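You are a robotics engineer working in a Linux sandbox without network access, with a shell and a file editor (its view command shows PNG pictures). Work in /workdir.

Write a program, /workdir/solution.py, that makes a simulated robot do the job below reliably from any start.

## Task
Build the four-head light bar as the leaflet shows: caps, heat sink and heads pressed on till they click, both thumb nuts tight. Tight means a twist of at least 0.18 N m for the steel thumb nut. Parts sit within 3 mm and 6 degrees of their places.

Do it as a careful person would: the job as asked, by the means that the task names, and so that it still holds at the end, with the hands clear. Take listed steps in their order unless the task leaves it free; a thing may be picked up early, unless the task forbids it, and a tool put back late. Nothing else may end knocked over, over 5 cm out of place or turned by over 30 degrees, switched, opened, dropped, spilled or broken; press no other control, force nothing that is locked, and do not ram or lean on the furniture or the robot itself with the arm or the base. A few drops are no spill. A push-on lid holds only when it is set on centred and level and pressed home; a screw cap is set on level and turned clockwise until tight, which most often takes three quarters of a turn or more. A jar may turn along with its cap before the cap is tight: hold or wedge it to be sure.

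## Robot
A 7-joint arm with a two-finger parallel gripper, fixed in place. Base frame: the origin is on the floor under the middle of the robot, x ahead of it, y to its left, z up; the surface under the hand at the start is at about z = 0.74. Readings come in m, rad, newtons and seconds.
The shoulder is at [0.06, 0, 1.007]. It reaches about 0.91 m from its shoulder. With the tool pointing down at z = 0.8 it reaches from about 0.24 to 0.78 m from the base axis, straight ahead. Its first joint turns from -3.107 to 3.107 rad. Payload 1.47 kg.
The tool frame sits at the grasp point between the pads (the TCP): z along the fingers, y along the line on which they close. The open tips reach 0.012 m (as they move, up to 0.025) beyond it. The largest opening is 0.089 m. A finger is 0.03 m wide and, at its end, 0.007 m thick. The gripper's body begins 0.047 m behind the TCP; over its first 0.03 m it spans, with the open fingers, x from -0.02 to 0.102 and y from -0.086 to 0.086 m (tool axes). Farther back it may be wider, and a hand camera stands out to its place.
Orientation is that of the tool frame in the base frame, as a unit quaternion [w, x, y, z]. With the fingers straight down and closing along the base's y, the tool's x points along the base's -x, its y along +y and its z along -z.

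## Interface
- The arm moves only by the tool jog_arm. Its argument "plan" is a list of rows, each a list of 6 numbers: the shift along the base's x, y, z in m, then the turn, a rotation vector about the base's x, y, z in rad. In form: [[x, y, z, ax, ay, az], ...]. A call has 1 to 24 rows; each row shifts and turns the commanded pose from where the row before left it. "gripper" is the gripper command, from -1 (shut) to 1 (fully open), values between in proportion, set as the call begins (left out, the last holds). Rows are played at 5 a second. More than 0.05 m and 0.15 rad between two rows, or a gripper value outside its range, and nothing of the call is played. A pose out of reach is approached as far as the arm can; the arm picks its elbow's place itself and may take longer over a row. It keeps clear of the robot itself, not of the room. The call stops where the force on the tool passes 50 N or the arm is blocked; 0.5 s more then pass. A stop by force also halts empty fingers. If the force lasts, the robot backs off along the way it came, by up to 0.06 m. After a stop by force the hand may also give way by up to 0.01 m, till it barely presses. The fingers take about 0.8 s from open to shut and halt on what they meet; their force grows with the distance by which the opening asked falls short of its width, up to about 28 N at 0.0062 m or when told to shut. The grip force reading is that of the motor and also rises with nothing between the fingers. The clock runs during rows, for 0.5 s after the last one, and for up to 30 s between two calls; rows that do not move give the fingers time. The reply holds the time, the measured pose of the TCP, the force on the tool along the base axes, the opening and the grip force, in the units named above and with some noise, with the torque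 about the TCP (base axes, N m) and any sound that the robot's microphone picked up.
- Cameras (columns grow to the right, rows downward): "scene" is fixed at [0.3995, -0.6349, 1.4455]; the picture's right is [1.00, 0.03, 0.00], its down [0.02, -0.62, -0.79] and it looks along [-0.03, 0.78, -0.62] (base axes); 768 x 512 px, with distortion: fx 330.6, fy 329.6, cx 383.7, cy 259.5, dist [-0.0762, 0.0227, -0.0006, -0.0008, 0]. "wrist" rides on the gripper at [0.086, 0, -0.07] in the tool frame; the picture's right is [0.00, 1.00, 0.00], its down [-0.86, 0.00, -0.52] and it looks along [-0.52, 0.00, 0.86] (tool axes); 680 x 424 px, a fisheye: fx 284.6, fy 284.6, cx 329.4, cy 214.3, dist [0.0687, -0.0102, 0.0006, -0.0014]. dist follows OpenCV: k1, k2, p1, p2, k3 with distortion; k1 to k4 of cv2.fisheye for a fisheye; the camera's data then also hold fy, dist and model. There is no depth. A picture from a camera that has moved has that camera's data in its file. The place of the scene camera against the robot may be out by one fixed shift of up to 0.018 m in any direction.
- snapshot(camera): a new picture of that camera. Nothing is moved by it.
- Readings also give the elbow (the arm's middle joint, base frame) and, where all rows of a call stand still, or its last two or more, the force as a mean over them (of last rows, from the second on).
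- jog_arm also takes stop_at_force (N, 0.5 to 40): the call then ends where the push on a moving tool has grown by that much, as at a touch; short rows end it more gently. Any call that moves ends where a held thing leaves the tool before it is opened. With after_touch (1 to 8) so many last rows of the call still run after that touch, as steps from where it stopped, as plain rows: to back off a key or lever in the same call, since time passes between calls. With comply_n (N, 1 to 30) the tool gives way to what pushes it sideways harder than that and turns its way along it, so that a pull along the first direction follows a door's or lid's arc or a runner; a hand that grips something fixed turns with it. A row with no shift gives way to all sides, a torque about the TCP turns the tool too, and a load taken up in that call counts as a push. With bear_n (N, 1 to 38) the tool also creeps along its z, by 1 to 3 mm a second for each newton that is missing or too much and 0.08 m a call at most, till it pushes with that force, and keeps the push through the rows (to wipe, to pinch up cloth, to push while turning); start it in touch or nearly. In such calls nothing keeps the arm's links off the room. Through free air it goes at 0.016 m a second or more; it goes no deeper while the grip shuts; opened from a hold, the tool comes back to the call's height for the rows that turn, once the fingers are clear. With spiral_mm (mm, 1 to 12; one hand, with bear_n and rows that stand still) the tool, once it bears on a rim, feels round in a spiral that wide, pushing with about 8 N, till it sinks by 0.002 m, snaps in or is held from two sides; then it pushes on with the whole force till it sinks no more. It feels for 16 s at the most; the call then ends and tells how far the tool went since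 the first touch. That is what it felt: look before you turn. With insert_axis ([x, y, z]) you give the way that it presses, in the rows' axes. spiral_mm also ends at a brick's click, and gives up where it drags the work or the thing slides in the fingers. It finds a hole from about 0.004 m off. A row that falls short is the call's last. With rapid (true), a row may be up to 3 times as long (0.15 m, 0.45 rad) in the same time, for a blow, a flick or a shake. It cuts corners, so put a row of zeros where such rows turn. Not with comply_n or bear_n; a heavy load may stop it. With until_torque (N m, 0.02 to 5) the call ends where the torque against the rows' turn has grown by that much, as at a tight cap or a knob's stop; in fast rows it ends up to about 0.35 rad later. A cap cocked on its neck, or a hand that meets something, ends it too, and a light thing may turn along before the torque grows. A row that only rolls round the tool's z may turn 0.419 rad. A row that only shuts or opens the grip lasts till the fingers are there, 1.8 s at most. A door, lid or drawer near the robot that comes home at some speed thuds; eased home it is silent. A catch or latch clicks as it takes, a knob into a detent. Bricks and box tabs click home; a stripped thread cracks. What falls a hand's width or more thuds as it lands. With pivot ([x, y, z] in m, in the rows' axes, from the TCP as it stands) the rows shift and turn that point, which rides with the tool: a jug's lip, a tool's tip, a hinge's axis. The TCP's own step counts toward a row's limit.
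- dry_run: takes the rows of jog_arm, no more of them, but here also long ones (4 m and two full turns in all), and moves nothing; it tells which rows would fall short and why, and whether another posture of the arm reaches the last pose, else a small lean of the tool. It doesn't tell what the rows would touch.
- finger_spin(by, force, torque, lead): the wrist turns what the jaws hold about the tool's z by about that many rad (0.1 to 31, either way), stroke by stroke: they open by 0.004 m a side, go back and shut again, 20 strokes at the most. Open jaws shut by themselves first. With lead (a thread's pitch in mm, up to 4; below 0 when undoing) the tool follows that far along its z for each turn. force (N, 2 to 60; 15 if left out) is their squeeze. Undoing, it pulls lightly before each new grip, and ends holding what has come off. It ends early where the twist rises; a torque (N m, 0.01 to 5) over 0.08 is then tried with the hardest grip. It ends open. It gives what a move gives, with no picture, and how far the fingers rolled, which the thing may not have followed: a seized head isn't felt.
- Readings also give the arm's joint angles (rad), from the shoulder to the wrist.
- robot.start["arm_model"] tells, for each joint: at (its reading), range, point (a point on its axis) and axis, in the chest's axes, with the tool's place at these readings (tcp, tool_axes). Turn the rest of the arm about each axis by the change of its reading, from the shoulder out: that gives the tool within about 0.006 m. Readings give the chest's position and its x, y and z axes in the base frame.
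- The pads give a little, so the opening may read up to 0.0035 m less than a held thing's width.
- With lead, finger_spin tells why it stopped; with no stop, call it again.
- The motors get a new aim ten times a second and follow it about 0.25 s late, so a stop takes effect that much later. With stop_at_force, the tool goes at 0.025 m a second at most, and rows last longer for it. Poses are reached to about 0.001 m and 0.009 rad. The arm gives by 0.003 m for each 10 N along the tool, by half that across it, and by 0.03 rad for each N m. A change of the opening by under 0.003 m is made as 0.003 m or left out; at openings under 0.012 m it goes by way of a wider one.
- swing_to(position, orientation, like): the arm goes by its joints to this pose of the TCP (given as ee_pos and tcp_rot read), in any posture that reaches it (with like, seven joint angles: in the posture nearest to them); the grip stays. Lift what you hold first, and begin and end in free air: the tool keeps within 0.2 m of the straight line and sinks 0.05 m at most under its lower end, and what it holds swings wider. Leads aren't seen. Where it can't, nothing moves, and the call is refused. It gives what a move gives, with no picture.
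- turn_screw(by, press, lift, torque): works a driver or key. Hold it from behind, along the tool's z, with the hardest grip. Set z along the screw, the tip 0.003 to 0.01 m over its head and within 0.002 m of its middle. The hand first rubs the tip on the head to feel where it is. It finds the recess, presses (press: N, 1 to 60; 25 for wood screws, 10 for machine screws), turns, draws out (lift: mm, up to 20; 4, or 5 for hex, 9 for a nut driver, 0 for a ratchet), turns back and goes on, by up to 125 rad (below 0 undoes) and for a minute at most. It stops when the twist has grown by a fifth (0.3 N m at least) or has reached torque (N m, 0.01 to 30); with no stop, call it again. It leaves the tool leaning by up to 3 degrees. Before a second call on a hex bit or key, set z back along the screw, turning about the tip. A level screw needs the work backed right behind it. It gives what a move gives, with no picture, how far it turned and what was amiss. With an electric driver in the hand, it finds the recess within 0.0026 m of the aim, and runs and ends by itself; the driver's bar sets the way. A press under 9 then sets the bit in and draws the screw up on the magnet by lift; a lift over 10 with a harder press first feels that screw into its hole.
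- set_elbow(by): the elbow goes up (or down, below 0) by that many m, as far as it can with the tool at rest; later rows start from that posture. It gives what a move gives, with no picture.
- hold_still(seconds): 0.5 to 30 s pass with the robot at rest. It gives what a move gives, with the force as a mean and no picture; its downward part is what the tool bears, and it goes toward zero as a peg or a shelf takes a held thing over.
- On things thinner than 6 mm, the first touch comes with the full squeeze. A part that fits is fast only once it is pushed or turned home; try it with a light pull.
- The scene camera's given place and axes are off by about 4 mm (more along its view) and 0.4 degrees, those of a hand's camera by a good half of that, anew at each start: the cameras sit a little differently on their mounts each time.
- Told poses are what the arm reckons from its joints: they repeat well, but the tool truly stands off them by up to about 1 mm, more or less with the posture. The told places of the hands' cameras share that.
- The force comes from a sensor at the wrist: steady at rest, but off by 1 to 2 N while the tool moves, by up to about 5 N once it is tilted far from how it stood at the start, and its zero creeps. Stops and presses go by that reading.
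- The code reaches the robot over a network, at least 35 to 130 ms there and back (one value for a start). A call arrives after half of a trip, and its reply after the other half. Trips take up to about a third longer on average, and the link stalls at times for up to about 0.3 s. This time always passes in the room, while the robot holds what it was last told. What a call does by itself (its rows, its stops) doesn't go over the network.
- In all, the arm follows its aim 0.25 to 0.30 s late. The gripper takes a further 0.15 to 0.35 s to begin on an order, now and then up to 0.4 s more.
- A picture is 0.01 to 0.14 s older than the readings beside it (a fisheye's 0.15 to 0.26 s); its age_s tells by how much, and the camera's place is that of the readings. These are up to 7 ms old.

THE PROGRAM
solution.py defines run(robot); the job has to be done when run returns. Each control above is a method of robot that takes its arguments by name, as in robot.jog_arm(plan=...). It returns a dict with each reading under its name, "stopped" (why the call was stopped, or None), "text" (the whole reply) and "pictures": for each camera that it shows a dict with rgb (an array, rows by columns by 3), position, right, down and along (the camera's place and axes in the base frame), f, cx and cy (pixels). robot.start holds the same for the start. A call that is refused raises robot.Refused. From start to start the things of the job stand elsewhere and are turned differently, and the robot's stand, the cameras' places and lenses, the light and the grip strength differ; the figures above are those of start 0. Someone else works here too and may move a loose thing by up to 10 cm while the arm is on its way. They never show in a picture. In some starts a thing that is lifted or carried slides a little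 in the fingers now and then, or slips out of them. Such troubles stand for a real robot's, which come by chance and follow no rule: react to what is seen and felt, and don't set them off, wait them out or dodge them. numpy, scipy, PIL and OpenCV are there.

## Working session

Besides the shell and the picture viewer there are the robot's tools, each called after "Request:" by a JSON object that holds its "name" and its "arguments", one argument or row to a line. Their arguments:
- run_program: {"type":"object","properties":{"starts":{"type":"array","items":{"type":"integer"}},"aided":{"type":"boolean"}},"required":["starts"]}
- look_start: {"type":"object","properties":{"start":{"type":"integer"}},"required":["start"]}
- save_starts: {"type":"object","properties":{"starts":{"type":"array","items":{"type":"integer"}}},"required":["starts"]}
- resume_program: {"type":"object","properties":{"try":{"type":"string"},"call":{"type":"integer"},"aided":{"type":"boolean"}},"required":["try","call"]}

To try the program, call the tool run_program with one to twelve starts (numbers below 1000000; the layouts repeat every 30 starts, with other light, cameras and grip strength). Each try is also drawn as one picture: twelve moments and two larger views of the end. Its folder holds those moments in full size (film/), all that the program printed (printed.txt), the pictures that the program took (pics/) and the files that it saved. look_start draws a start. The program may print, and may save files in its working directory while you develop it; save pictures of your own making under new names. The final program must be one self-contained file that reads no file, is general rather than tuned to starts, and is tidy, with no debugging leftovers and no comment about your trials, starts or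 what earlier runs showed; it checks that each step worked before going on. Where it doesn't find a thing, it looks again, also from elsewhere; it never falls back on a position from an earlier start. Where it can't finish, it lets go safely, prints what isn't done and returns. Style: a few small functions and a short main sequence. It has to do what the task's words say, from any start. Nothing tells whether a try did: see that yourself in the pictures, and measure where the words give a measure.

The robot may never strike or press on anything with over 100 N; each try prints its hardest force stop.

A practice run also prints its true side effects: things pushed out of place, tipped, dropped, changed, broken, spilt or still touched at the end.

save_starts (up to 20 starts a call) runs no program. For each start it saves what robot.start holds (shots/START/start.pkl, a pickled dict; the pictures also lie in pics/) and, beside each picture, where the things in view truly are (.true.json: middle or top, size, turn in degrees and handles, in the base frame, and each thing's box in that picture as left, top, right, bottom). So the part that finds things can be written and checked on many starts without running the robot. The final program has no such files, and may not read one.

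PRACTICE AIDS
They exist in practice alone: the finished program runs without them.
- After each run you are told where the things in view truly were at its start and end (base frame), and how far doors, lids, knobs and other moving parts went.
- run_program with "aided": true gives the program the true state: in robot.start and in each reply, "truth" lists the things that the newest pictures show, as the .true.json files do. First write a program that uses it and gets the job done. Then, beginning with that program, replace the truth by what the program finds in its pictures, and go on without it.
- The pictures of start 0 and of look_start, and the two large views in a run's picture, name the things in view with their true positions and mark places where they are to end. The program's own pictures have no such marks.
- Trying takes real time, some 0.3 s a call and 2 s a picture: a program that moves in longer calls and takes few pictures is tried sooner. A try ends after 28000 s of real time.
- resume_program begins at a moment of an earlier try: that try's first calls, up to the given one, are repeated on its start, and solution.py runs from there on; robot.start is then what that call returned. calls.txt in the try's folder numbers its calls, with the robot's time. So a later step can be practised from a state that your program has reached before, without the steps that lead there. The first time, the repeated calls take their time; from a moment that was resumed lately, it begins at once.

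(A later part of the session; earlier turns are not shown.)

Request:
{"name": "run_program", "arguments": {
  "starts": [30,32,35,37,38,41,42,45,47,58,59,54],
  "aided": true
}}

```text
start 30: the program ran to its end; ended at 43 s after 33 calls; force stops 0; side effects: none; picture: runs/015_start30/film.png
truly, at the start (base frame, m): white spacer sleeve middle [0.453, 0.365, 0.754], turned -22.0 degrees; white spacer sleeve middle [0.469, 0.145, 0.754], turned -35.0 degrees; white spacer sleeve middle [0.422, 0.47, 0.754], turned 117.0 degrees; white spacer sleeve middle [0.814, 0.14, 0.754], turned -67.0 degrees; tilt motor middle [0.576, 0.446, 0.757], turned 176.0 degrees; tilt motor middle [0.64, 0.555, 0.757], turned 179.0 degrees; small control board middle [0.761, 0.474, 0.746], turned 61.0 degrees; long bar cover middle [0.717, 0.099, 0.776], turned 92.0 degrees; blue stud cap middle [0.436, 0.238, 0.747], turned 74.0 degrees; blue stud cap middle [0.811, 0.098, 0.747], turned -97.0 degrees; blue stud cap middle [0.675, -0.259, 0.747], turned -125.0 degrees; blue stud cap middle [0.71, -0.292, 0.747], turned 16.0 degrees; heat sink middle [0.459, 0.037, 0.749], turned -69.0 degrees; steel thumb nut middle [0.406, 0.334, 0.747], turned 26.0 degrees; steel thumb nut middle [0.444, 0.098, 0.747], turned 61.0 degrees; pixel head middle [0.779, -0.194, 0.765], turned 143.0 degrees
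truly, at the end (base frame, m): white spacer sleeve middle [0.453, 0.365, 0.754], turned -22.0 degrees; white spacer sleeve middle [0.469, 0.145, 0.754], turned -35.0 degrees; white spacer sleeve middle [0.422, 0.47, 0.754], turned 117.0 degrees; white spacer sleeve middle [0.814, 0.14, 0.754], turned -67.0 degrees; tilt motor middle [0.576, 0.446, 0.757], turned 176.0 degrees; tilt motor middle [0.64, 0.555, 0.757], turned 179.0 degrees; small control board middle [0.761, 0.474, 0.746], turned 61.0 degrees; long bar cover middle [0.717, 0.099, 0.776], turned 92.0 degrees; blue stud cap middle [0.436, 0.238, 0.747], turned 74.0 degrees; blue stud cap middle [0.811, 0.098, 0.747], turned -97.0 degrees; blue stud cap middle [0.675, -0.259, 0.747], turned -125.0 degrees; blue stud cap middle [0.71, -0.292, 0.747], turned 16.0 degrees; heat sink middle [0.459, 0.037, 0.749], turned -69.0 degrees; steel thumb nut middle [0.406, 0.334, 0.747], turned 26.0 degrees; steel thumb nut middle [0.444, 0.098, 0.747], turned 61.0 degrees; pixel head middle [0.779, -0.194, 0.765], turned 143.0 degrees
1798373483.5031407
[0/4] 0.7498971819877625
[20/36] 0.49
[24/43] 0.69
[28/50] 0.89
[32/57] 0.75
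[34/62] 0.69
[38/69] 0.75
[41/74] 0.49
[43/80] 0.4
1798373563.624587

start 32: the program ran to its end; ended at 35 s after 33 calls; force stops 0; side effects: none; picture: runs/015_start32/film.png
truly, at the start (base frame, m): white spacer sleeve middle [0.449, 0.103, 0.754], turned 58.0 degrees; white spacer sleeve middle [0.426, 0.151, 0.747], turned -175.0 degrees; white spacer sleeve middle [0.401, 0.083, 0.754], turned -100.0 degrees; white spacer sleeve middle [0.405, 0.401, 0.754], turned 64.0 degrees; tilt motor middle [0.415, 0.491, 0.757], turned -137.0 degrees; tilt motor middle [0.492, 0.608, 0.757], turned -123.0 degrees; small control board middle [0.646, 0.635, 0.746], turned 147.0 degrees; long bar cover middle [0.68, 0.253, 0.776], turned -95.0 degrees; blue stud cap middle [0.439, -0.047, 0.747], turned 96.0 degrees; blue stud cap middle [0.527, -0.208, 0.747], turned 115.0 degrees; blue stud cap middle [0.634, -0.129, 0.747], turned 77.0 degrees; blue stud cap middle [0.412, 0.119, 0.747], turned 139.0 degrees; heat sink middle [0.349, 0.377, 0.749], turned -49.0 degrees; steel thumb nut middle [0.38, 0.012, 0.747], turned 46.0 degrees; steel thumb nut middle [0.43, -0.187, 0.747], turned -58.0 degrees; pixel head middle [0.419, -0.111, 0.765], turned 119.0 degrees
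truly, at the end (base frame, m): white spacer sleeve middle [0.449, 0.103, 0.754], turned 58.0 degrees; white spacer sleeve middle [0.426, 0.151, 0.747], turned -175.0 degrees; white spacer sleeve middle [0.401, 0.083, 0.754], turned -100.0 degrees; white spacer sleeve middle [0.405, 0.401, 0.754], turned 64.0 degrees; tilt motor middle [0.415, 0.491, 0.757], turned -137.0 degrees; tilt motor middle [0.492, 0.608, 0.757], turned -123.0 degrees; small control board middle [0.646, 0.635, 0.746], turned 147.0 degrees; long bar cover middle [0.68, 0.253, 0.776], turned -95.0 degrees; blue stud cap middle [0.439, -0.047, 0.747], turned 96.0 degrees; blue stud cap middle [0.527, -0.208, 0.747], turned 115.0 degrees; blue stud cap middle [0.634, -0.129, 0.747], turned 77.0 degrees; blue stud cap middle [0.412, 0.119, 0.747], turned 139.0 degrees; heat sink middle [0.349, 0.377, 0.749], turned -49.0 degrees; steel thumb nut middle [0.38, 0.012, 0.747], turned 46.0 degrees; steel thumb nut middle [0.43, -0.187, 0.747], turned -58.0 degrees; pixel head middle [0.419, -0.111, 0.765], turned 119.0 degrees
1798373511.4977524
[0/2] 0.7699889540672302
[16/32] 0.46
[18/37] 0.67
[22/44] 0.86
[25/50] 0.71
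[27/56] 0.65
[30/61] 0.7
[32/67] 0.44
[35/72] 0.36
1798373583.380004

start 35: the program ran to its end; ended at 35 s after 33 calls; force stops 0; side effects: none; picture: runs/015_start35/film.png
truly, at the start (base frame, m): white spacer sleeve middle [0.481, 0.308, 0.754], turned 120.0 degrees; white spacer sleeve middle [0.48, 0.03, 0.754], turned 159.0 degrees; white spacer sleeve middle [0.446, -0.019, 0.754], turned 62.0 degrees; white spacer sleeve middle [0.555, -0.059, 0.754], turned -90.0 degrees; tilt motor middle [0.492, 0.428, 0.757], turned 40.0 degrees; tilt motor middle [0.74, 0.502, 0.757], turned -66.0 degrees; small control board middle [0.64, 0.45, 0.746], turned -152.0 degrees; long bar cover middle [0.806, 0.084, 0.776], turned -93.0 degrees; blue stud cap middle [0.61, 0.369, 0.747], turned 175.0 degrees; blue stud cap middle [0.507, -0.036, 0.747], turned 159.0 degrees; blue stud cap middle [0.592, -0.177, 0.747], turned -111.0 degrees; blue stud cap middle [0.552, -0.121, 0.747], turned -147.0 degrees; heat sink middle [0.467, 0.132, 0.749], turned 0.0 degrees; steel thumb nut middle [0.533, 0.039, 0.747], turned -118.0 degrees; steel thumb nut middle [0.509, -0.088, 0.747], turned -173.0 degrees; pixel head middle [0.649, -0.224, 0.765], turned -11.0 degrees
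truly, at the end (base frame, m): white spacer sleeve middle [0.481, 0.308, 0.754], turned 120.0 degrees; white spacer sleeve middle [0.48, 0.03, 0.754], turned 159.0 degrees; white spacer sleeve middle [0.446, -0.019, 0.754], turned 62.0 degrees; white spacer sleeve middle [0.555, -0.059, 0.754], turned -90.0 degrees; tilt motor middle [0.492, 0.428, 0.757], turned 40.0 degrees; tilt motor middle [0.74, 0.502, 0.757], turned -66.0 degrees; small control board middle [0.64, 0.45, 0.746], turned -152.0 degrees; long bar cover middle [0.806, 0.084, 0.776], turned -93.0 degrees; blue stud cap middle [0.61, 0.369, 0.747], turned 175.0 degrees; blue stud cap middle [0.507, -0.036, 0.747], turned 159.0 degrees; blue stud cap middle [0.592, -0.177, 0.747], turned -111.0 degrees; blue stud cap middle [0.552, -0.121, 0.747], turned -147.0 degrees; heat sink middle [0.467, 0.132, 0.749], turned 0.0 degrees; steel thumb nut middle [0.533, 0.039, 0.747], turned -118.0 degrees; steel thumb nut middle [0.509, -0.088, 0.747], turned -173.0 degrees; pixel head middle [0.649, -0.224, 0.765], turned -11.0 degrees
1798373541.6531036
[0/2] 0.6730672121047974
[16/30] 0.51
[20/36] 0.69
[23/41] 0.91
[25/45] 0.78
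[27/51] 0.74
[30/55] 0.81
[33/61] 0.56
[35/66] 0.46
1798373607.4993823

start 37: the program ran to its end; ended at 41 s after 33 calls; force stops 0; side effects: none; picture: runs/015_start37/film.png
truly, at the start (base frame, m): white spacer sleeve middle [0.242, 0.479, 0.754], turned 160.0 degrees; white spacer sleeve middle [0.399, 0.185, 0.76], turned 28.0 degrees; white spacer sleeve middle [0.262, 0.336, 0.754], turned 138.0 degrees; white spacer sleeve middle [0.213, 0.365, 0.754], turned 171.0 degrees; tilt motor middle [0.281, 0.726, 0.757], turned 98.0 degrees; tilt motor middle [0.188, 0.665, 0.757], turned -63.0 degrees; small control board middle [0.039, 0.549, 0.746], turned -108.0 degrees; long bar cover middle [0.548, 0.407, 0.776], turned -45.0 degrees; blue stud cap middle [0.52, 0.555, 0.747], turned -37.0 degrees; blue stud cap middle [0.643, -0.043, 0.747], turned -57.0 degrees; blue stud cap middle [0.425, 0.087, 0.747], turned -57.0 degrees; blue stud cap middle [0.67, 0.027, 0.747], turned 161.0 degrees; heat sink middle [0.464, 0.159, 0.749], turned 92.0 degrees; steel thumb nut middle [0.269, 0.521, 0.747], turned -157.0 degrees; steel thumb nut middle [0.723, 0.179, 0.747], turned 174.0 degrees; pixel head middle [0.863, 0.163, 0.765], turned 172.0 degrees
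truly, at the end (base frame, m): white spacer sleeve middle [0.242, 0.479, 0.754], turned 160.0 degrees; white spacer sleeve middle [0.399, 0.185, 0.76], turned 28.0 degrees; white spacer sleeve middle [0.262, 0.336, 0.754], turned 138.0 degrees; white spacer sleeve middle [0.213, 0.365, 0.754], turned 171.0 degrees; tilt motor middle [0.281, 0.726, 0.757], turned 98.0 degrees; tilt motor middle [0.188, 0.665, 0.757], turned -63.0 degrees; small control board middle [0.039, 0.549, 0.746], turned -108.0 degrees; long bar cover middle [0.548, 0.407, 0.776], turned -45.0 degrees; blue stud cap middle [0.52, 0.555, 0.747], turned -37.0 degrees; blue stud cap middle [0.643, -0.043, 0.747], turned -57.0 degrees; blue stud cap middle [0.425, 0.087, 0.747], turned -57.0 degrees; blue stud cap middle [0.67, 0.027, 0.747], turned 161.0 degrees; heat sink middle [0.464, 0.159, 0.749], turned 92.0 degrees; steel thumb nut middle [0.269, 0.521, 0.747], turned -157.0 degrees; steel thumb nut middle [0.723, 0.179, 0.747], turned 174.0 degrees; pixel head middle [0.863, 0.163, 0.765], turned 172.0 degrees
1798373536.9760458
[0/5] 0.7617075443267822
[20/35] 0.38
[22/40] 0.52
[25/45] 0.75
[29/51] 0.66
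[33/57] 0.69
[35/61] 0.81
[38/67] 0.6
[41/71] 0.42
1798373608.1180577

start 38: the program ran to its end; ended at 41 s after 33 calls; force stops 0; side effects: none; picture: runs/015_start38/film.png
truly, at the start (base frame, m): white spacer sleeve middle [0.4, 0.164, 0.754], turned 36.0 degrees; white spacer sleeve middle [0.121, 0.464, 0.754], turned 86.0 degrees; white spacer sleeve middle [0.136, 0.368, 0.754], turned 46.0 degrees; white spacer sleeve middle [0.272, 0.273, 0.754], turned 43.0 degrees; tilt motor middle [0.23, 0.778, 0.757], turned -56.0 degrees; tilt motor middle [0.09, 0.766, 0.757], turned -176.0 degrees; small control board middle [0.136, 0.599, 0.746], turned 120.0 degrees; long bar cover middle [0.47, 0.483, 0.776], turned -41.0 degrees; blue stud cap middle [0.155, 0.341, 0.747], turned -72.0 degrees; blue stud cap middle [0.651, 0.129, 0.747], turned 2.0 degrees; blue stud cap middle [0.396, 0.209, 0.747], turned 98.0 degrees; blue stud cap middle [0.638, 0.455, 0.747], turned 64.0 degrees; heat sink middle [0.493, 0.144, 0.749], turned -131.0 degrees; steel thumb nut middle [0.083, 0.429, 0.747], turned 73.0 degrees; steel thumb nut middle [0.331, 0.29, 0.747], turned -19.0 degrees; pixel head middle [0.317, 0.203, 0.765], turned -159.0 degrees
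truly, at the end (base frame, m): white spacer sleeve middle [0.4, 0.164, 0.754], turned 36.0 degrees; white spacer sleeve middle [0.121, 0.464, 0.754], turned 86.0 degrees; white spacer sleeve middle [0.136, 0.368, 0.754], turned 46.0 degrees; white spacer sleeve middle [0.272, 0.273, 0.754], turned 43.0 degrees; tilt motor middle [0.23, 0.778, 0.757], turned -56.0 degrees; tilt motor middle [0.09, 0.766, 0.757], turned -176.0 degrees; small control board middle [0.136, 0.599, 0.746], turned 120.0 degrees; long bar cover middle [0.47, 0.483, 0.776], turned -41.0 degrees; blue stud cap middle [0.155, 0.341, 0.747], turned -72.0 degrees; blue stud cap middle [0.651, 0.129, 0.747], turned 2.0 degrees; blue stud cap middle [0.396, 0.209, 0.747], turned 98.0 degrees; blue stud cap middle [0.638, 0.455, 0.747], turned 64.0 degrees; heat sink middle [0.493, 0.144, 0.749], turned -131.0 degrees; steel thumb nut middle [0.083, 0.429, 0.747], turned 73.0 degrees; steel thumb nut middle [0.331, 0.29, 0.747], turned -19.0 degrees; pixel head middle [0.317, 0.203, 0.765], turned -159.0 degrees
1798373508.386495
[0/4] 0.8242131471633911
[19/36] 0.41
[23/42] 0.59
[26/48] 0.8
[28/53] 0.68
[32/61] 0.66
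[36/66] 0.76
[39/71] 0.53
[41/77] 0.38
1798373585.8763845

start 41: the program ran to its end; ended at 38 s after 33 calls; force stops 0; side effects: none; picture: runs/015_start41/film.png
truly, at the start (base frame, m): white spacer sleeve middle [0.428, 0.12, 0.754], turned -115.0 degrees; white spacer sleeve middle [0.467, 0.178, 0.754], turned -134.0 degrees; white spacer sleeve middle [0.822, 0.375, 0.754], turned 176.0 degrees; white spacer sleeve middle [0.41, 0.36, 0.754], turned 35.0 degrees; tilt motor middle [0.456, 0.564, 0.757], turned 36.0 degrees; tilt motor middle [0.548, 0.602, 0.757], turned -90.0 degrees; small control board middle [0.635, 0.544, 0.746], turned -160.0 degrees; long bar cover middle [0.717, 0.234, 0.776], turned -89.0 degrees; blue stud cap middle [0.472, 0.081, 0.747], turned -136.0 degrees; blue stud cap middle [0.473, 0.129, 0.747], turned -42.0 degrees; blue stud cap middle [0.51, 0.202, 0.747], turned -110.0 degrees; blue stud cap middle [0.529, -0.064, 0.747], turned 129.0 degrees; heat sink middle [0.406, 0.43, 0.749], turned -176.0 degrees; steel thumb nut middle [0.473, 0.021, 0.747], turned 98.0 degrees; steel thumb nut middle [0.431, 0.224, 0.747], turned 5.0 degrees; pixel head middle [0.647, -0.216, 0.765], turned 147.0 degrees
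truly, at the end (base frame, m): white spacer sleeve middle [0.428, 0.12, 0.754], turned -115.0 degrees; white spacer sleeve middle [0.467, 0.178, 0.754], turned -134.0 degrees; white spacer sleeve middle [0.822, 0.375, 0.754], turned 176.0 degrees; white spacer sleeve middle [0.41, 0.36, 0.754], turned 35.0 degrees; tilt motor middle [0.456, 0.564, 0.757], turned 36.0 degrees; tilt motor middle [0.548, 0.602, 0.757], turned -90.0 degrees; small control board middle [0.635, 0.544, 0.746], turned -160.0 degrees; long bar cover middle [0.717, 0.234, 0.776], turned -89.0 degrees; blue stud cap middle [0.472, 0.081, 0.747], turned -136.0 degrees; blue stud cap middle [0.473, 0.129, 0.747], turned -42.0 degrees; blue stud cap middle [0.51, 0.202, 0.747], turned -110.0 degrees; blue stud cap middle [0.529, -0.064, 0.747], turned 129.0 degrees; heat sink middle [0.406, 0.43, 0.749], turned -176.0 degrees; steel thumb nut middle [0.473, 0.021, 0.747], turned 98.0 degrees; steel thumb nut middle [0.431, 0.224, 0.747], turned 5.0 degrees; pixel head middle [0.647, -0.216, 0.765], turned 147.0 degrees
1798373541.777744
[0/3] 0.6883465051651001
[19/32] 0.53
[22/37] 0.74
[25/44] 0.93
[29/49] 0.77
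[31/53] 0.7
[33/58] 0.73
[36/63] 0.46
[38/68] 0.41
1798373609.4698489

start 42: the program crashed; ended at 38 s after 31 calls; force stops 0; side effects: none; picture: runs/015_start42/film.png
truly, at the start (base frame, m): white spacer sleeve middle [0.276, 0.225, 0.754], turned -161.0 degrees; white spacer sleeve middle [0.44, 0.279, 0.754], turned 101.0 degrees; white spacer sleeve middle [0.281, -0.041, 0.754], turned -174.0 degrees; white spacer sleeve middle [0.68, 0.047, 0.754], turned 51.0 degrees; tilt motor middle [0.648, 0.413, 0.757], turned -1.0 degrees; tilt motor middle [0.397, 0.408, 0.757], turned -157.0 degrees; small control board middle [0.539, 0.322, 0.746], turned -4.0 degrees; long bar cover middle [0.571, 0.005, 0.776], turned -91.0 degrees; blue stud cap middle [0.268, -0.303, 0.747], turned -25.0 degrees; blue stud cap middle [0.337, -0.017, 0.747], turned -37.0 degrees; blue stud cap middle [0.263, 0.079, 0.747], turned -100.0 degrees; blue stud cap middle [0.418, -0.368, 0.747], turned -55.0 degrees; heat sink middle [0.346, -0.131, 0.749], turned -49.0 degrees; steel thumb nut middle [0.248, -0.206, 0.747], turned -52.0 degrees; steel thumb nut middle [0.334, 0.26, 0.747], turned 40.0 degrees; pixel head middle [0.322, -0.223, 0.765], turned 90.0 degrees
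truly, at the end (base frame, m): white spacer sleeve middle [0.276, 0.225, 0.754], turned -161.0 degrees; white spacer sleeve middle [0.44, 0.279, 0.754], turned 101.0 degrees; white spacer sleeve middle [0.281, -0.041, 0.754], turned -174.0 degrees; white spacer sleeve middle [0.68, 0.047, 0.754], turned 51.0 degrees; tilt motor middle [0.648, 0.413, 0.757], turned -1.0 degrees; tilt motor middle [0.397, 0.408, 0.757], turned -157.0 degrees; small control board middle [0.539, 0.322, 0.746], turned -4.0 degrees; long bar cover middle [0.571, 0.005, 0.776], turned -91.0 degrees; blue stud cap middle [0.268, -0.303, 0.747], turned -25.0 degrees; blue stud cap middle [0.337, -0.017, 0.747], turned -37.0 degrees; blue stud cap middle [0.263, 0.079, 0.747], turned -100.0 degrees; blue stud cap middle [0.418, -0.368, 0.747], turned -55.0 degrees; heat sink middle [0.346, -0.131, 0.749], turned -49.0 degrees; steel thumb nut middle [0.248, -0.206, 0.747], turned -52.0 degrees; steel thumb nut middle [0.334, 0.26, 0.747], turned 40.0 degrees; pixel head middle [0.322, -0.223, 0.765], turned 90.0 degrees
1798373483.529606
[0/3] 0.8156142234802246
[19/33] 0.29
[23/41] 0.49
[25/48] 0.69
[28/55] 0.56
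[32/62] 0.56
[35/70] 0.69
[38/76] 0.49
Traceback (most recent call last):
  File "solution.py", line 606, in run
    arm.swing_to(arm.from_polar(b,np.clip(r-0.05,0.33,0.76),0.97,0,-0.45,0)); L.shot('survey'); L.say(round(r,2))
    ~~~~~~~~~~~~^^^^^^^^^^^^^^^^^^^^^^^^^^^^^^^^^^^^^^^^^^^^^^^^^^^^^^^^^^^^
  File "solution.py", line 362, in swing_to
    self.read(self.robot.swing_to(position=goal[:3, 3].tolist(), orientation=[w, x, y, z],
              ~~~~~~~~~~~~~~~~~~~^^^^^^^^^^^^^^^^^^^^^^^^^^^^^^^^^^^^^^^^^^^^^^^^^^^^^^^^^
Refused: it found no way there; nothing moved

start 45: the program ran to its end; ended at 37 s after 33 calls; force stops 0; side effects: none; picture: runs/015_start45/film.png
truly, at the start (base frame, m): white spacer sleeve middle [0.418, 0.177, 0.754], turned 137.0 degrees; white spacer sleeve middle [0.497, 0.188, 0.754], turned 146.0 degrees; white spacer sleeve middle [0.402, 0.467, 0.754], turned -48.0 degrees; white spacer sleeve middle [0.405, 0.242, 0.754], turned -128.0 degrees; tilt motor middle [0.521, 0.504, 0.757], turned -174.0 degrees; tilt motor middle [0.587, 0.695, 0.757], turned 81.0 degrees; small control board middle [0.638, 0.542, 0.746], turned -6.0 degrees; long bar cover middle [0.719, 0.193, 0.776], turned -91.0 degrees; blue stud cap middle [0.465, 0.121, 0.747], turned -111.0 degrees; blue stud cap middle [0.505, 0.149, 0.747], turned 60.0 degrees; blue stud cap middle [0.495, -0.106, 0.747], turned -31.0 degrees; blue stud cap middle [0.446, 0.042, 0.747], turned -77.0 degrees; heat sink middle [0.426, 0.122, 0.749], turned 98.0 degrees; steel thumb nut middle [0.4, -0.049, 0.747], turned -13.0 degrees; steel thumb nut middle [0.467, 0.432, 0.747], turned -49.0 degrees; pixel head middle [0.788, -0.18, 0.765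], turned -43.0 degrees
truly, at the end (base frame, m): white spacer sleeve middle [0.418, 0.177, 0.754], turned 137.0 degrees; white spacer sleeve middle [0.497, 0.188, 0.754], turned 146.0 degrees; white spacer sleeve middle [0.402, 0.467, 0.754], turned -48.0 degrees; white spacer sleeve middle [0.405, 0.242, 0.754], turned -128.0 degrees; tilt motor middle [0.521, 0.504, 0.757], turned -174.0 degrees; tilt motor middle [0.587, 0.695, 0.757], turned 81.0 degrees; small control board middle [0.638, 0.542, 0.746], turned -6.0 degrees; long bar cover middle [0.719, 0.193, 0.776], turned -91.0 degrees; blue stud cap middle [0.465, 0.121, 0.747], turned -111.0 degrees; blue stud cap middle [0.505, 0.149, 0.747], turned 60.0 degrees; blue stud cap middle [0.495, -0.106, 0.747], turned -31.0 degrees; blue stud cap middle [0.446, 0.042, 0.747], turned -77.0 degrees; heat sink middle [0.426, 0.122, 0.749], turned 98.0 degrees; steel thumb nut middle [0.4, -0.049, 0.747], turned -13.0 degrees; steel thumb nut middle [0.467, 0.432, 0.747], turned -49.0 degrees; pixel head middle [0.788, -0.18, 0.765], turned -43.0 degrees
1798373507.8463805
[0/4] 0.6959548592567444
[16/34] 0.53
[19/40] 0.74
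[21/45] 0.93
[25/51] 0.77
[27/58] 0.7
[31/64] 0.73
[34/69] 0.46
[37/74] 0.41
1798373582.2800982

start 47: the program ran to its end; ended at 40 s after 33 calls; force stops 0; side effects: none; picture: runs/015_start47/film.png
truly, at the start (base frame, m): white spacer sleeve middle [0.257, 0.607, 0.754], turned 121.0 degrees; white spacer sleeve middle [0.286, 0.502, 0.754], turned 58.0 degrees; white spacer sleeve middle [0.345, 0.257, 0.754], turned 39.0 degrees; white spacer sleeve middle [0.529, 0.04, 0.754], turned 61.0 degrees; tilt motor middle [0.228, 0.729, 0.757], turned 42.0 degrees; tilt motor middle [0.183, 0.465, 0.757], turned -131.0 degrees; small control board middle [0.35, 0.575, 0.746], turned 47.0 degrees; long bar cover middle [0.639, 0.429, 0.776], turned -43.0 degrees; blue stud cap middle [0.275, 0.331, 0.747], turned -149.0 degrees; blue stud cap middle [0.554, 0.08, 0.747], turned 143.0 degrees; blue stud cap middle [0.511, 0.206, 0.747], turned -128.0 degrees; blue stud cap middle [0.831, 0.141, 0.747], turned 81.0 degrees; heat sink middle [0.377, 0.225, 0.749], turned 94.0 degrees; steel thumb nut middle [0.265, 0.44, 0.747], turned -163.0 degrees; steel thumb nut middle [0.473, 0.132, 0.747], turned 153.0 degrees; pixel head middle [0.667, -0.049, 0.765], turned 149.0 degrees
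truly, at the end (base frame, m): white spacer sleeve middle [0.257, 0.607, 0.754], turned 121.0 degrees; white spacer sleeve middle [0.286, 0.502, 0.754], turned 58.0 degrees; white spacer sleeve middle [0.345, 0.257, 0.754], turned 39.0 degrees; white spacer sleeve middle [0.529, 0.04, 0.754], turned 61.0 degrees; tilt motor middle [0.228, 0.729, 0.757], turned 42.0 degrees; tilt motor middle [0.183, 0.465, 0.757], turned -131.0 degrees; small control board middle [0.35, 0.575, 0.746], turned 47.0 degrees; long bar cover middle [0.639, 0.429, 0.776], turned -43.0 degrees; blue stud cap middle [0.275, 0.331, 0.747], turned -149.0 degrees; blue stud cap middle [0.554, 0.08, 0.747], turned 143.0 degrees; blue stud cap middle [0.511, 0.206, 0.747], turned -128.0 degrees; blue stud cap middle [0.831, 0.141, 0.747], turned 81.0 degrees; heat sink middle [0.377, 0.225, 0.749], turned 94.0 degrees; steel thumb nut middle [0.265, 0.44, 0.747], turned -163.0 degrees; steel thumb nut middle [0.473, 0.132, 0.747], turned 153.0 degrees; pixel head middle [0.667, -0.049, 0.765], turned 149.0 degrees
1798373507.1609035
[0/4] 0.8750957250595093
[19/37] 0.42
[22/43] 0.53
[25/49] 0.78
[27/55] 0.71
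[30/62] 0.75
[33/66] 0.89
[37/73] 0.68
[40/78] 0.49
1798373585.4632921

start 58: the program ran to its end; ended at 38 s after 33 calls; force stops 0; side effects: none; picture: runs/015_start58/film.png
truly, at the start (base frame, m): white spacer sleeve middle [0.53, 0.134, 0.76], turned 107.0 degrees; white spacer sleeve middle [0.503, 0.232, 0.754], turned -175.0 degrees; white spacer sleeve middle [0.504, -0.037, 0.754], turned -16.0 degrees; white spacer sleeve middle [0.471, 0.052, 0.754], turned -2.0 degrees; tilt motor middle [0.608, 0.437, 0.757], turned 132.0 degrees; tilt motor middle [0.626, 0.313, 0.757], turned 65.0 degrees; small control board middle [0.765, 0.359, 0.746], turned -108.0 degrees; long bar cover middle [0.78, 0.023, 0.776], turned -94.0 degrees; blue stud cap middle [0.487, -0.078, 0.747], turned 29.0 degrees; blue stud cap middle [0.543, 0.259, 0.747], turned -118.0 degrees; blue stud cap middle [0.528, -0.124, 0.747], turned 90.0 degrees; blue stud cap middle [0.542, -0.026, 0.747], turned -126.0 degrees; heat sink middle [0.534, -0.08, 0.749], turned -3.0 degrees; steel thumb nut middle [0.441, 0.122, 0.747], turned 106.0 degrees; steel thumb nut middle [0.548, -0.238, 0.747], turned 32.0 degrees; pixel head middle [0.664, -0.298, 0.765], turned -10.0 degrees
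truly, at the end (base frame, m): white spacer sleeve middle [0.53, 0.134, 0.76], turned 107.0 degrees; white spacer sleeve middle [0.503, 0.232, 0.754], turned -175.0 degrees; white spacer sleeve middle [0.504, -0.037, 0.754], turned -16.0 degrees; white spacer sleeve middle [0.471, 0.052, 0.754], turned -2.0 degrees; tilt motor middle [0.608, 0.437, 0.757], turned 132.0 degrees; tilt motor middle [0.626, 0.313, 0.757], turned 65.0 degrees; small control board middle [0.765, 0.359, 0.746], turned -108.0 degrees; long bar cover middle [0.78, 0.023, 0.776], turned -94.0 degrees; blue stud cap middle [0.487, -0.078, 0.747], turned 29.0 degrees; blue stud cap middle [0.543, 0.259, 0.747], turned -118.0 degrees; blue stud cap middle [0.528, -0.124, 0.747], turned 90.0 degrees; blue stud cap middle [0.542, -0.026, 0.747], turned -126.0 degrees; heat sink middle [0.534, -0.08, 0.749], turned -3.0 degrees; steel thumb nut middle [0.441, 0.122, 0.747], turned 106.0 degrees; steel thumb nut middle [0.548, -0.238, 0.747], turned 32.0 degrees; pixel head middle [0.664, -0.298, 0.765], turned -10.0 degrees
1798373483.4470518
[0/4] 0.7251837849617004
[20/34] 0.47
[22/40] 0.61
[25/47] 0.85
[27/52] 0.75
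[29/57] 0.76
[31/62] 0.85
[34/68] 0.62
[38/73] 0.47
1798373556.863987

start 59: the program ran to its end; ended at 41 s after 33 calls; force stops 0; side effects: none; picture: runs/015_start59/film.png
truly, at the start (base frame, m): white spacer sleeve middle [0.418, 0.422, 0.754], turned 96.0 degrees; white spacer sleeve middle [0.503, 0.264, 0.754], turned 126.0 degrees; white spacer sleeve middle [0.48, 0.339, 0.754], turned 99.0 degrees; white spacer sleeve middle [0.467, 0.276, 0.754], turned -34.0 degrees; tilt motor middle [0.536, 0.367, 0.757], turned 81.0 degrees; tilt motor middle [0.477, 0.493, 0.757], turned -71.0 degrees; small control board middle [0.763, 0.334, 0.746], turned 152.0 degrees; long bar cover middle [0.742, 0.022, 0.776], turned -91.0 degrees; blue stud cap middle [0.491, -0.126, 0.747], turned 79.0 degrees; blue stud cap middle [0.425, 0.013, 0.747], turned 169.0 degrees; blue stud cap middle [0.402, -0.09, 0.747], turned -165.0 degrees; blue stud cap middle [0.751, -0.316, 0.747], turned -88.0 degrees; heat sink middle [0.416, 0.269, 0.749], turned 132.0 degrees; steel thumb nut middle [0.455, -0.064, 0.747], turned -132.0 degrees; steel thumb nut middle [0.432, 0.321, 0.747], turned -122.0 degrees; pixel head middle [0.866, -0.309, 0.765], turned -155.0 degrees
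truly, at the end (base frame, m): white spacer sleeve middle [0.418, 0.422, 0.754], turned 96.0 degrees; white spacer sleeve middle [0.503, 0.264, 0.754], turned 126.0 degrees; white spacer sleeve middle [0.48, 0.339, 0.754], turned 99.0 degrees; white spacer sleeve middle [0.467, 0.276, 0.754], turned -34.0 degrees; tilt motor middle [0.536, 0.367, 0.757], turned 81.0 degrees; tilt motor middle [0.477, 0.493, 0.757], turned -71.0 degrees; small control board middle [0.763, 0.334, 0.746], turned 152.0 degrees; long bar cover middle [0.742, 0.022, 0.776], turned -91.0 degrees; blue stud cap middle [0.491, -0.126, 0.747], turned 79.0 degrees; blue stud cap middle [0.425, 0.013, 0.747], turned 169.0 degrees; blue stud cap middle [0.402, -0.09, 0.747], turned -165.0 degrees; blue stud cap middle [0.751, -0.316, 0.747], turned -88.0 degrees; heat sink middle [0.416, 0.269, 0.749], turned 132.0 degrees; steel thumb nut middle [0.455, -0.064, 0.747], turned -132.0 degrees; steel thumb nut middle [0.432, 0.321, 0.747], turned -122.0 degrees; pixel head middle [0.866, -0.309, 0.765], turned -155.0 degrees
1798373483.4504473
[0/4] 0.66568922996521
[20/36] 0.44
[24/41] 0.62
[26/49] 0.83
[30/56] 0.72
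[33/61] 0.7
[35/66] 0.79
[38/73] 0.55
[40/79] 0.41
1798373562.0985587

start 54: the program ran to its end; ended at 41 s after 33 calls; force stops 0; side effects: none; picture: runs/015_start54/film.png
truly, at the start (base frame, m): white spacer sleeve middle [0.299, 0.231, 0.754], turned 150.0 degrees; white spacer sleeve middle [0.197, 0.344, 0.754], turned -46.0 degrees; white spacer sleeve middle [0.356, 0.485, 0.754], turned 85.0 degrees; white spacer sleeve middle [0.677, 0.388, 0.754], turned -147.0 degrees; tilt motor middle [0.472, 0.615, 0.757], turned 171.0 degrees; tilt motor middle [0.265, 0.468, 0.757], turned 49.0 degrees; small control board middle [0.234, 0.565, 0.746], turned -37.0 degrees; long bar cover middle [0.613, 0.326, 0.776], turned -46.0 degrees; blue stud cap middle [0.485, 0.088, 0.747], turned 25.0 degrees; blue stud cap middle [0.268, 0.202, 0.747], turned 5.0 degrees; blue stud cap middle [0.534, 0.081, 0.747], turned -16.0 degrees; blue stud cap middle [0.502, 0.055, 0.747], turned 168.0 degrees; heat sink middle [0.668, -0.023, 0.749], turned 158.0 degrees; steel thumb nut middle [0.302, 0.408, 0.747], turned -41.0 degrees; steel thumb nut middle [0.6, 0.025, 0.747], turned 77.0 degrees; pixel head middle [0.761, -0.072, 0.765], turned -32.0 degrees
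truly, at the end (base frame, m): white spacer sleeve middle [0.299, 0.231, 0.754], turned 150.0 degrees; white spacer sleeve middle [0.197, 0.344, 0.754], turned -46.0 degrees; white spacer sleeve middle [0.356, 0.485, 0.754], turned 85.0 degrees; white spacer sleeve middle [0.677, 0.388, 0.754], turned -147.0 degrees; tilt motor middle [0.472, 0.615, 0.757], turned 171.0 degrees; tilt motor middle [0.265, 0.468, 0.757], turned 49.0 degrees; small control board middle [0.234, 0.565, 0.746], turned -37.0 degrees; long bar cover middle [0.613, 0.326, 0.776], turned -46.0 degrees; blue stud cap middle [0.485, 0.088, 0.747], turned 25.0 degrees; blue stud cap middle [0.268, 0.202, 0.747], turned 5.0 degrees; blue stud cap middle [0.534, 0.081, 0.747], turned -16.0 degrees; blue stud cap middle [0.502, 0.055, 0.747], turned 168.0 degrees; heat sink middle [0.668, -0.023, 0.749], turned 158.0 degrees; steel thumb nut middle [0.302, 0.408, 0.747], turned -41.0 degrees; steel thumb nut middle [0.6, 0.025, 0.747], turned 77.0 degrees; pixel head middle [0.761, -0.072, 0.765], turned -32.0 degrees
1798373541.2491226
[0/3] 0.8393275141716003
[20/34] 0.37
[23/39] 0.46
[26/45] 0.71
[30/51] 0.66
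[33/56] 0.73
[35/61] 0.88
[38/66] 0.69
[41/72] 0.48
1798373612.767483
```

```bash
cd /workdir && ls && ls src tmp runs | head -150 && wc -l src/*.py && nproc && free -g
```

```text
pics
runs
shots
solution.py
src
start0
tmp
runs:
002_start1
004_start0
005_start0
006_start0
007_start2
007_start7
008_start21
009_start16
010_start16
011_start16
012_start16
013_start16
014_start16
015_start30
015_start32
015_start35
015_start37
015_start38
015_start41
015_start42
015_start45
015_start47
015_start54
015_start58
015_start59

src:
a_geom.py
b_view.py
c_arm.py
d_models.py
e_find.py

tmp:
bars.pkl
base.py
build.sh
cal21.pkl
cam.py
dims.pkl
dims.py
l.png
l0.png
l1.png
l2.png
l3.png
l4.png
l5.png
lib.py
m1.py
m_parts.py
m_phys.py
m_scene0.png
m_scene1.png
m_survey.py
m_wrist0.png
m_wrist1.png
mont.py
pfit.py
show.sh
state16.pkl
t1.py
t2.py
t3.py
t4.py
t5.py
t6.py
tab.py
tri1.py
   82 src/a_geom.py
  156 src/b_view.py
  134 src/c_arm.py
   59 src/d_models.py
   84 src/e_find.py
  515 total
2
               total        used        free      shared  buff/cache   available
Mem:               3           0           3           0           0           3
Swap:              0           0           0
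```

```bash
cd /workdir && cat src/a_geom.py src/b_view.py
```

```text
import itertools
import math
from dataclasses import dataclass, field

import cv2
import numpy as np
from scipy import ndimage
from scipy.optimize import least_squares
from scipy.spatial.transform import Rotation

MM = 0.001
UP = np.array([0.0, 0.0, 1.0])
FINGERS_DOWN = np.diag([-1.0, 1.0, -1.0, 1.0])


class Trouble(Exception):
    """A step did not work out."""


# ---------------------------------------------------------------- geometry

def pose(xyz=(0, 0, 0), turn=(0, 0, 0)):
    """A 4x4 pose from a place and a rotation vector."""
    T = np.eye(4)
    T[:3, :3] = cv2.Rodrigues(np.array(turn, float))[0]
    T[:3, 3] = xyz
    return T


def upright(xyz, yaw):
    return pose(xyz, (0, 0, yaw))


def shifted(T, shift):
    return pose(shift) @ T


def inverse(T):
    return np.linalg.inv(T)


def apply(T, points):
    return np.asarray(points) @ T[:3, :3].T + T[:3, 3]


def yaw_of(T):
    return math.atan2(T[1, 0], T[0, 0])


def lean_of(T):
    return math.acos(min(1.0, abs(T[2, 2])))


def turn_between(A, B):
    return Rotation.from_matrix(B[:3, :3] @ A[:3, :3].T).as_rotvec()


def wrap(angle, period=2 * math.pi):
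    return (angle + period / 2) % period - period / 2


def norm(v):
    return float(np.linalg.norm(v))


def prism(corners, z0, z1):
    """The vertices, in m, of an upright convex prism that is given in mm."""
    return MM * np.array([(x, y, z) for z in sorted({z0, z1}) for x, y in corners], float)


def cylinder(diameter, z0, z1, x=0.0, y=0.0, sides=32):
    angles = np.arange(sides) * 2 * math.pi / sides
    return prism(diameter / 2 * np.c_[np.cos(angles), np.sin(angles)] + (x, y), z0, z1)


def box(length, width, z0, z1, x=0.0, y=0.0, bevel=0.0):
    a, b = length / 2, width / 2
    corners = {(sx * (a - dx) + x, sy * (b - dy) + y)
               for sx in (-1, 1) for sy in (-1, 1) for dx, dy in ((bevel, 0), (0, bevel))}
    return prism(sorted(corners), z0, z1)


# ---------------------------------------------------------------- pictures

class View:
    """A picture from the wrist's fisheye camera, with the pose that it was taken from."""

    def __init__(self, picture, mount=np.eye(4), in_front=()):
        self.told = np.eye(4)
        self.told[:3] = np.c_[picture["right"], picture["down"], picture["along"],
                              picture["position"]]
        self.focal = np.array([picture["f"], picture["fy"]])
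        self.middle = np.array([picture["cx"], picture["cy"]])
        self.dist = picture["dist"]
        self.rgb = picture["rgb"]
        self.size = np.array(self.rgb.shape[1::-1])
        self.channels = {}
        self.remount(mount)
        self.free = self.lit_area() & ~self.mask_of(in_front, grow=4)

    def remount(self, mount):
        self.pose = self.told @ mount
        self.eye = self.pose[:3, 3]

    def lit_area(self):
        u, v = np.meshgrid(*[np.arange(n) for n in self.size])
        inside = (np.minimum(u, v) > 2) & (u < self.size[0] - 3) & (v < self.size[1] - 3)
        return inside & (np.hypot(u - self.size[0] / 2, v - self.size[1] / 2) < 0.46 * self.size[0])

    def stretch(self, angle):
        k, a2 = self.dist, angle * angle
        return 1 + a2 * (k[0] + a2 * (k[1] + a2 * (k[2] + a2 * k[3])))

    def project(self, points):
        local = (points - self.eye) @ self.pose[:3, :3]
        off = np.hypot(local[..., 0], local[..., 1]) + 1e-12
        angle = np.minimum(np.arctan2(off, local[..., 2]), 1.6)
        return local[..., :2] * (angle * self.stretch(angle) / off)[..., None] * self.focal + self.middle

    def rays(self, pixels):
        flat = (np.asarray(pixels, float) - self.middle) / self.focal
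        angle = off = np.linalg.norm(flat, axis=-1, keepdims=True) + 1e-12
        for _ in range(10):
            angle = off / self.stretch(angle)
        return np.concatenate([flat / off * np.sin(angle), np.cos(angle)], -1) @ self.pose[:3, :3].T

    def at_height(self, pixels, z):
        rays = self.rays(pixels)
        return self.eye + rays * ((z - self.eye[2]) / rays[..., 2:])

    def channel(self, name):
        if name not in self.channels:
            r, g, b = cv2.split(cv2.GaussianBlur(self.rgb.astype(np.float32), (0, 0), 0.7))
            self.channels.update(bright=(r + g + b) / 3, dark=-(r + g + b) / 3, blue=b - r,
                                 brass=r - b, red=r - g, grey=(r + b) / 2 - g)
        return self.channels[name]

    def sample(self, image, pixels):
        return ndimage.map_coordinates(image, [pixels[..., 1], pixels[..., 0]], order=1,
                                       output=np.float32)

    def sees(self, pixels):
        return self.sample(self.free.view(np.uint8), pixels) > 0.99

    def outline(self, solid, step=2.0):
        """Points on a convex solid's silhouette, their pixels and outward directions there."""
        rel = solid - self.eye
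        axes = FINGERS_DOWN[:3, :3] if rel[:, 2].max() < -0.02 else self.pose[:3, :3]
        local = rel @ axes
        flat = (local[:, :2] / np.maximum(local[:, 2:], 1e-3)).astype(np.float32)
        ring = solid[cv2.convexHull(flat, returnPoints=False)[:, 0]]
        ring = np.vstack([ring, ring[:1]])
        run = np.r_[0, np.cumsum(np.linalg.norm(np.diff(self.project(ring), axis=0), axis=1))]
        marks = np.linspace(0, run[-1], int(np.clip(run[-1] / step, 12, 300)), endpoint=False)
        points = np.stack([np.interp(marks, run, ring[:, i]) for i in range(3)], 1)
        pixels = self.project(points)
        along = np.roll(pixels, -1, 0) - np.roll(pixels, 1, 0)
        outward = along[:, ::-1] * (1, -1) / (np.linalg.norm(along, axis=1, keepdims=True) + 1e-9)
        return points, pixels, outward

    def paint(self, outlines, grow=0):
        mask = np.zeros(self.size[::-1], np.uint8)
        for pixels in outlines:
            cv2.fillPoly(mask, [np.round(pixels * 8).astype(np.int32)], 1, shift=3)
        if grow:
            mask = cv2.dilate(mask, np.ones((2 * grow + 1,) * 2, np.uint8))
        return mask > 0

    def mask_of(self, solids, grow=0):
        return self.paint([self.outline(solid)[1] for solid in solids], grow)


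@dataclass
class Patch:
    """Convex solids whose common outline is stronger in one colour channel than what surrounds it."""
    channel: str
    solids: list
    hidden_by: list = field(default_factory=list)


@dataclass
class Edges:
    """Points of a model's outline, in its frame, with the pixels at which a picture shows them."""
    view: View
    points: np.ndarray
    pixels: np.ndarray
    outward: np.ndarray
    strength: np.ndarray
    bloom: np.ndarray

    def misses(self, T, bloom=0.0):
        shown = self.view.project(apply(T, self.points))
        return ((shown - self.pixels) * self.outward).sum(1) + bloom * self.bloom


def strongest_step(view, image, pixels, outward, reach):
    """Where the image falls most steeply along each outward direction, and how clearly."""
    steps = np.arange(-reach - 1, reach + 1.01, 0.5)
    values = view.sample(image, pixels[:, None] + steps[:, None] * outward[:, None])
    fall = values[:, :-2] - values[:, 2:]
    steps = steps[1:-1]
    best = (fall * np.exp(-0.5 * (steps / reach) ** 2))[:, 1:-1].argmax(1) + 1
    before, peak, after = (fall[np.arange(len(best)), best + i] for i in (-1, 0, 1))
    bend = np.minimum(before - 2 * peak + after, -1e-3)
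    offset = steps[best] + 0.5 * np.clip(0.5 * (before - after) / bend, -2, 2)
    return pixels + offset[:, None] * outward, np.clip((peak - 3) / 9, 0, 1)


def find_edges(view, patches, T, reach, hidden_by=()):
    rows = []
    hidden = ~view.free | view.mask_of(hidden_by, grow=3)
    for patch in patches:
        outlines = [view.outline(apply(T, solid)) for solid in patch.solids]
        points, pixels, outward = (np.concatenate(part) for part in zip(*outlines))
        closed = hidden | view.mask_of([apply(T, s) for s in patch.hidden_by], grow=2)
        covered = closed | view.paint([o[1] for o in outlines])
        keep = view.sample((~closed).view(np.uint8), pixels) > 0.99
        keep &= view.sample((~covered).view(np.uint8), pixels + 2.5 * outward) > 0.5
        found, strength = strongest_step(view, view.channel(patch.channel), pixels[keep],
                                         outward[keep], reach)
        bloom = {"bright": 1.0, "dark": -1.0}.get(patch.channel, 0.0)
        rows.append((apply(inverse(T), points[keep]), found, outward[keep], strength,
                     np.full(len(found), bloom)))
    return Edges(view, *(np.concatenate(part) for part in zip(*rows)))


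def solve(misses, weights, spread, scale):
    """Robust least squares for small corrections, each expected within its spread of zero."""
    x = np.zeros(len(spread))
    base = misses(x)
    slopes = np.stack([(misses(1e-3 * s * e) - base) / 1e-3
                       for s, e in zip(spread, np.eye(len(x)))], 1)
    for _ in range(8):
        weight = weights / (1 + ((base + slopes @ x) / scale) ** 2) ** 2
        x = np.linalg.solve(slopes.T * weight @ slopes + np.eye(len(x)), -slopes.T * weight @ base)
    return x * spread
```

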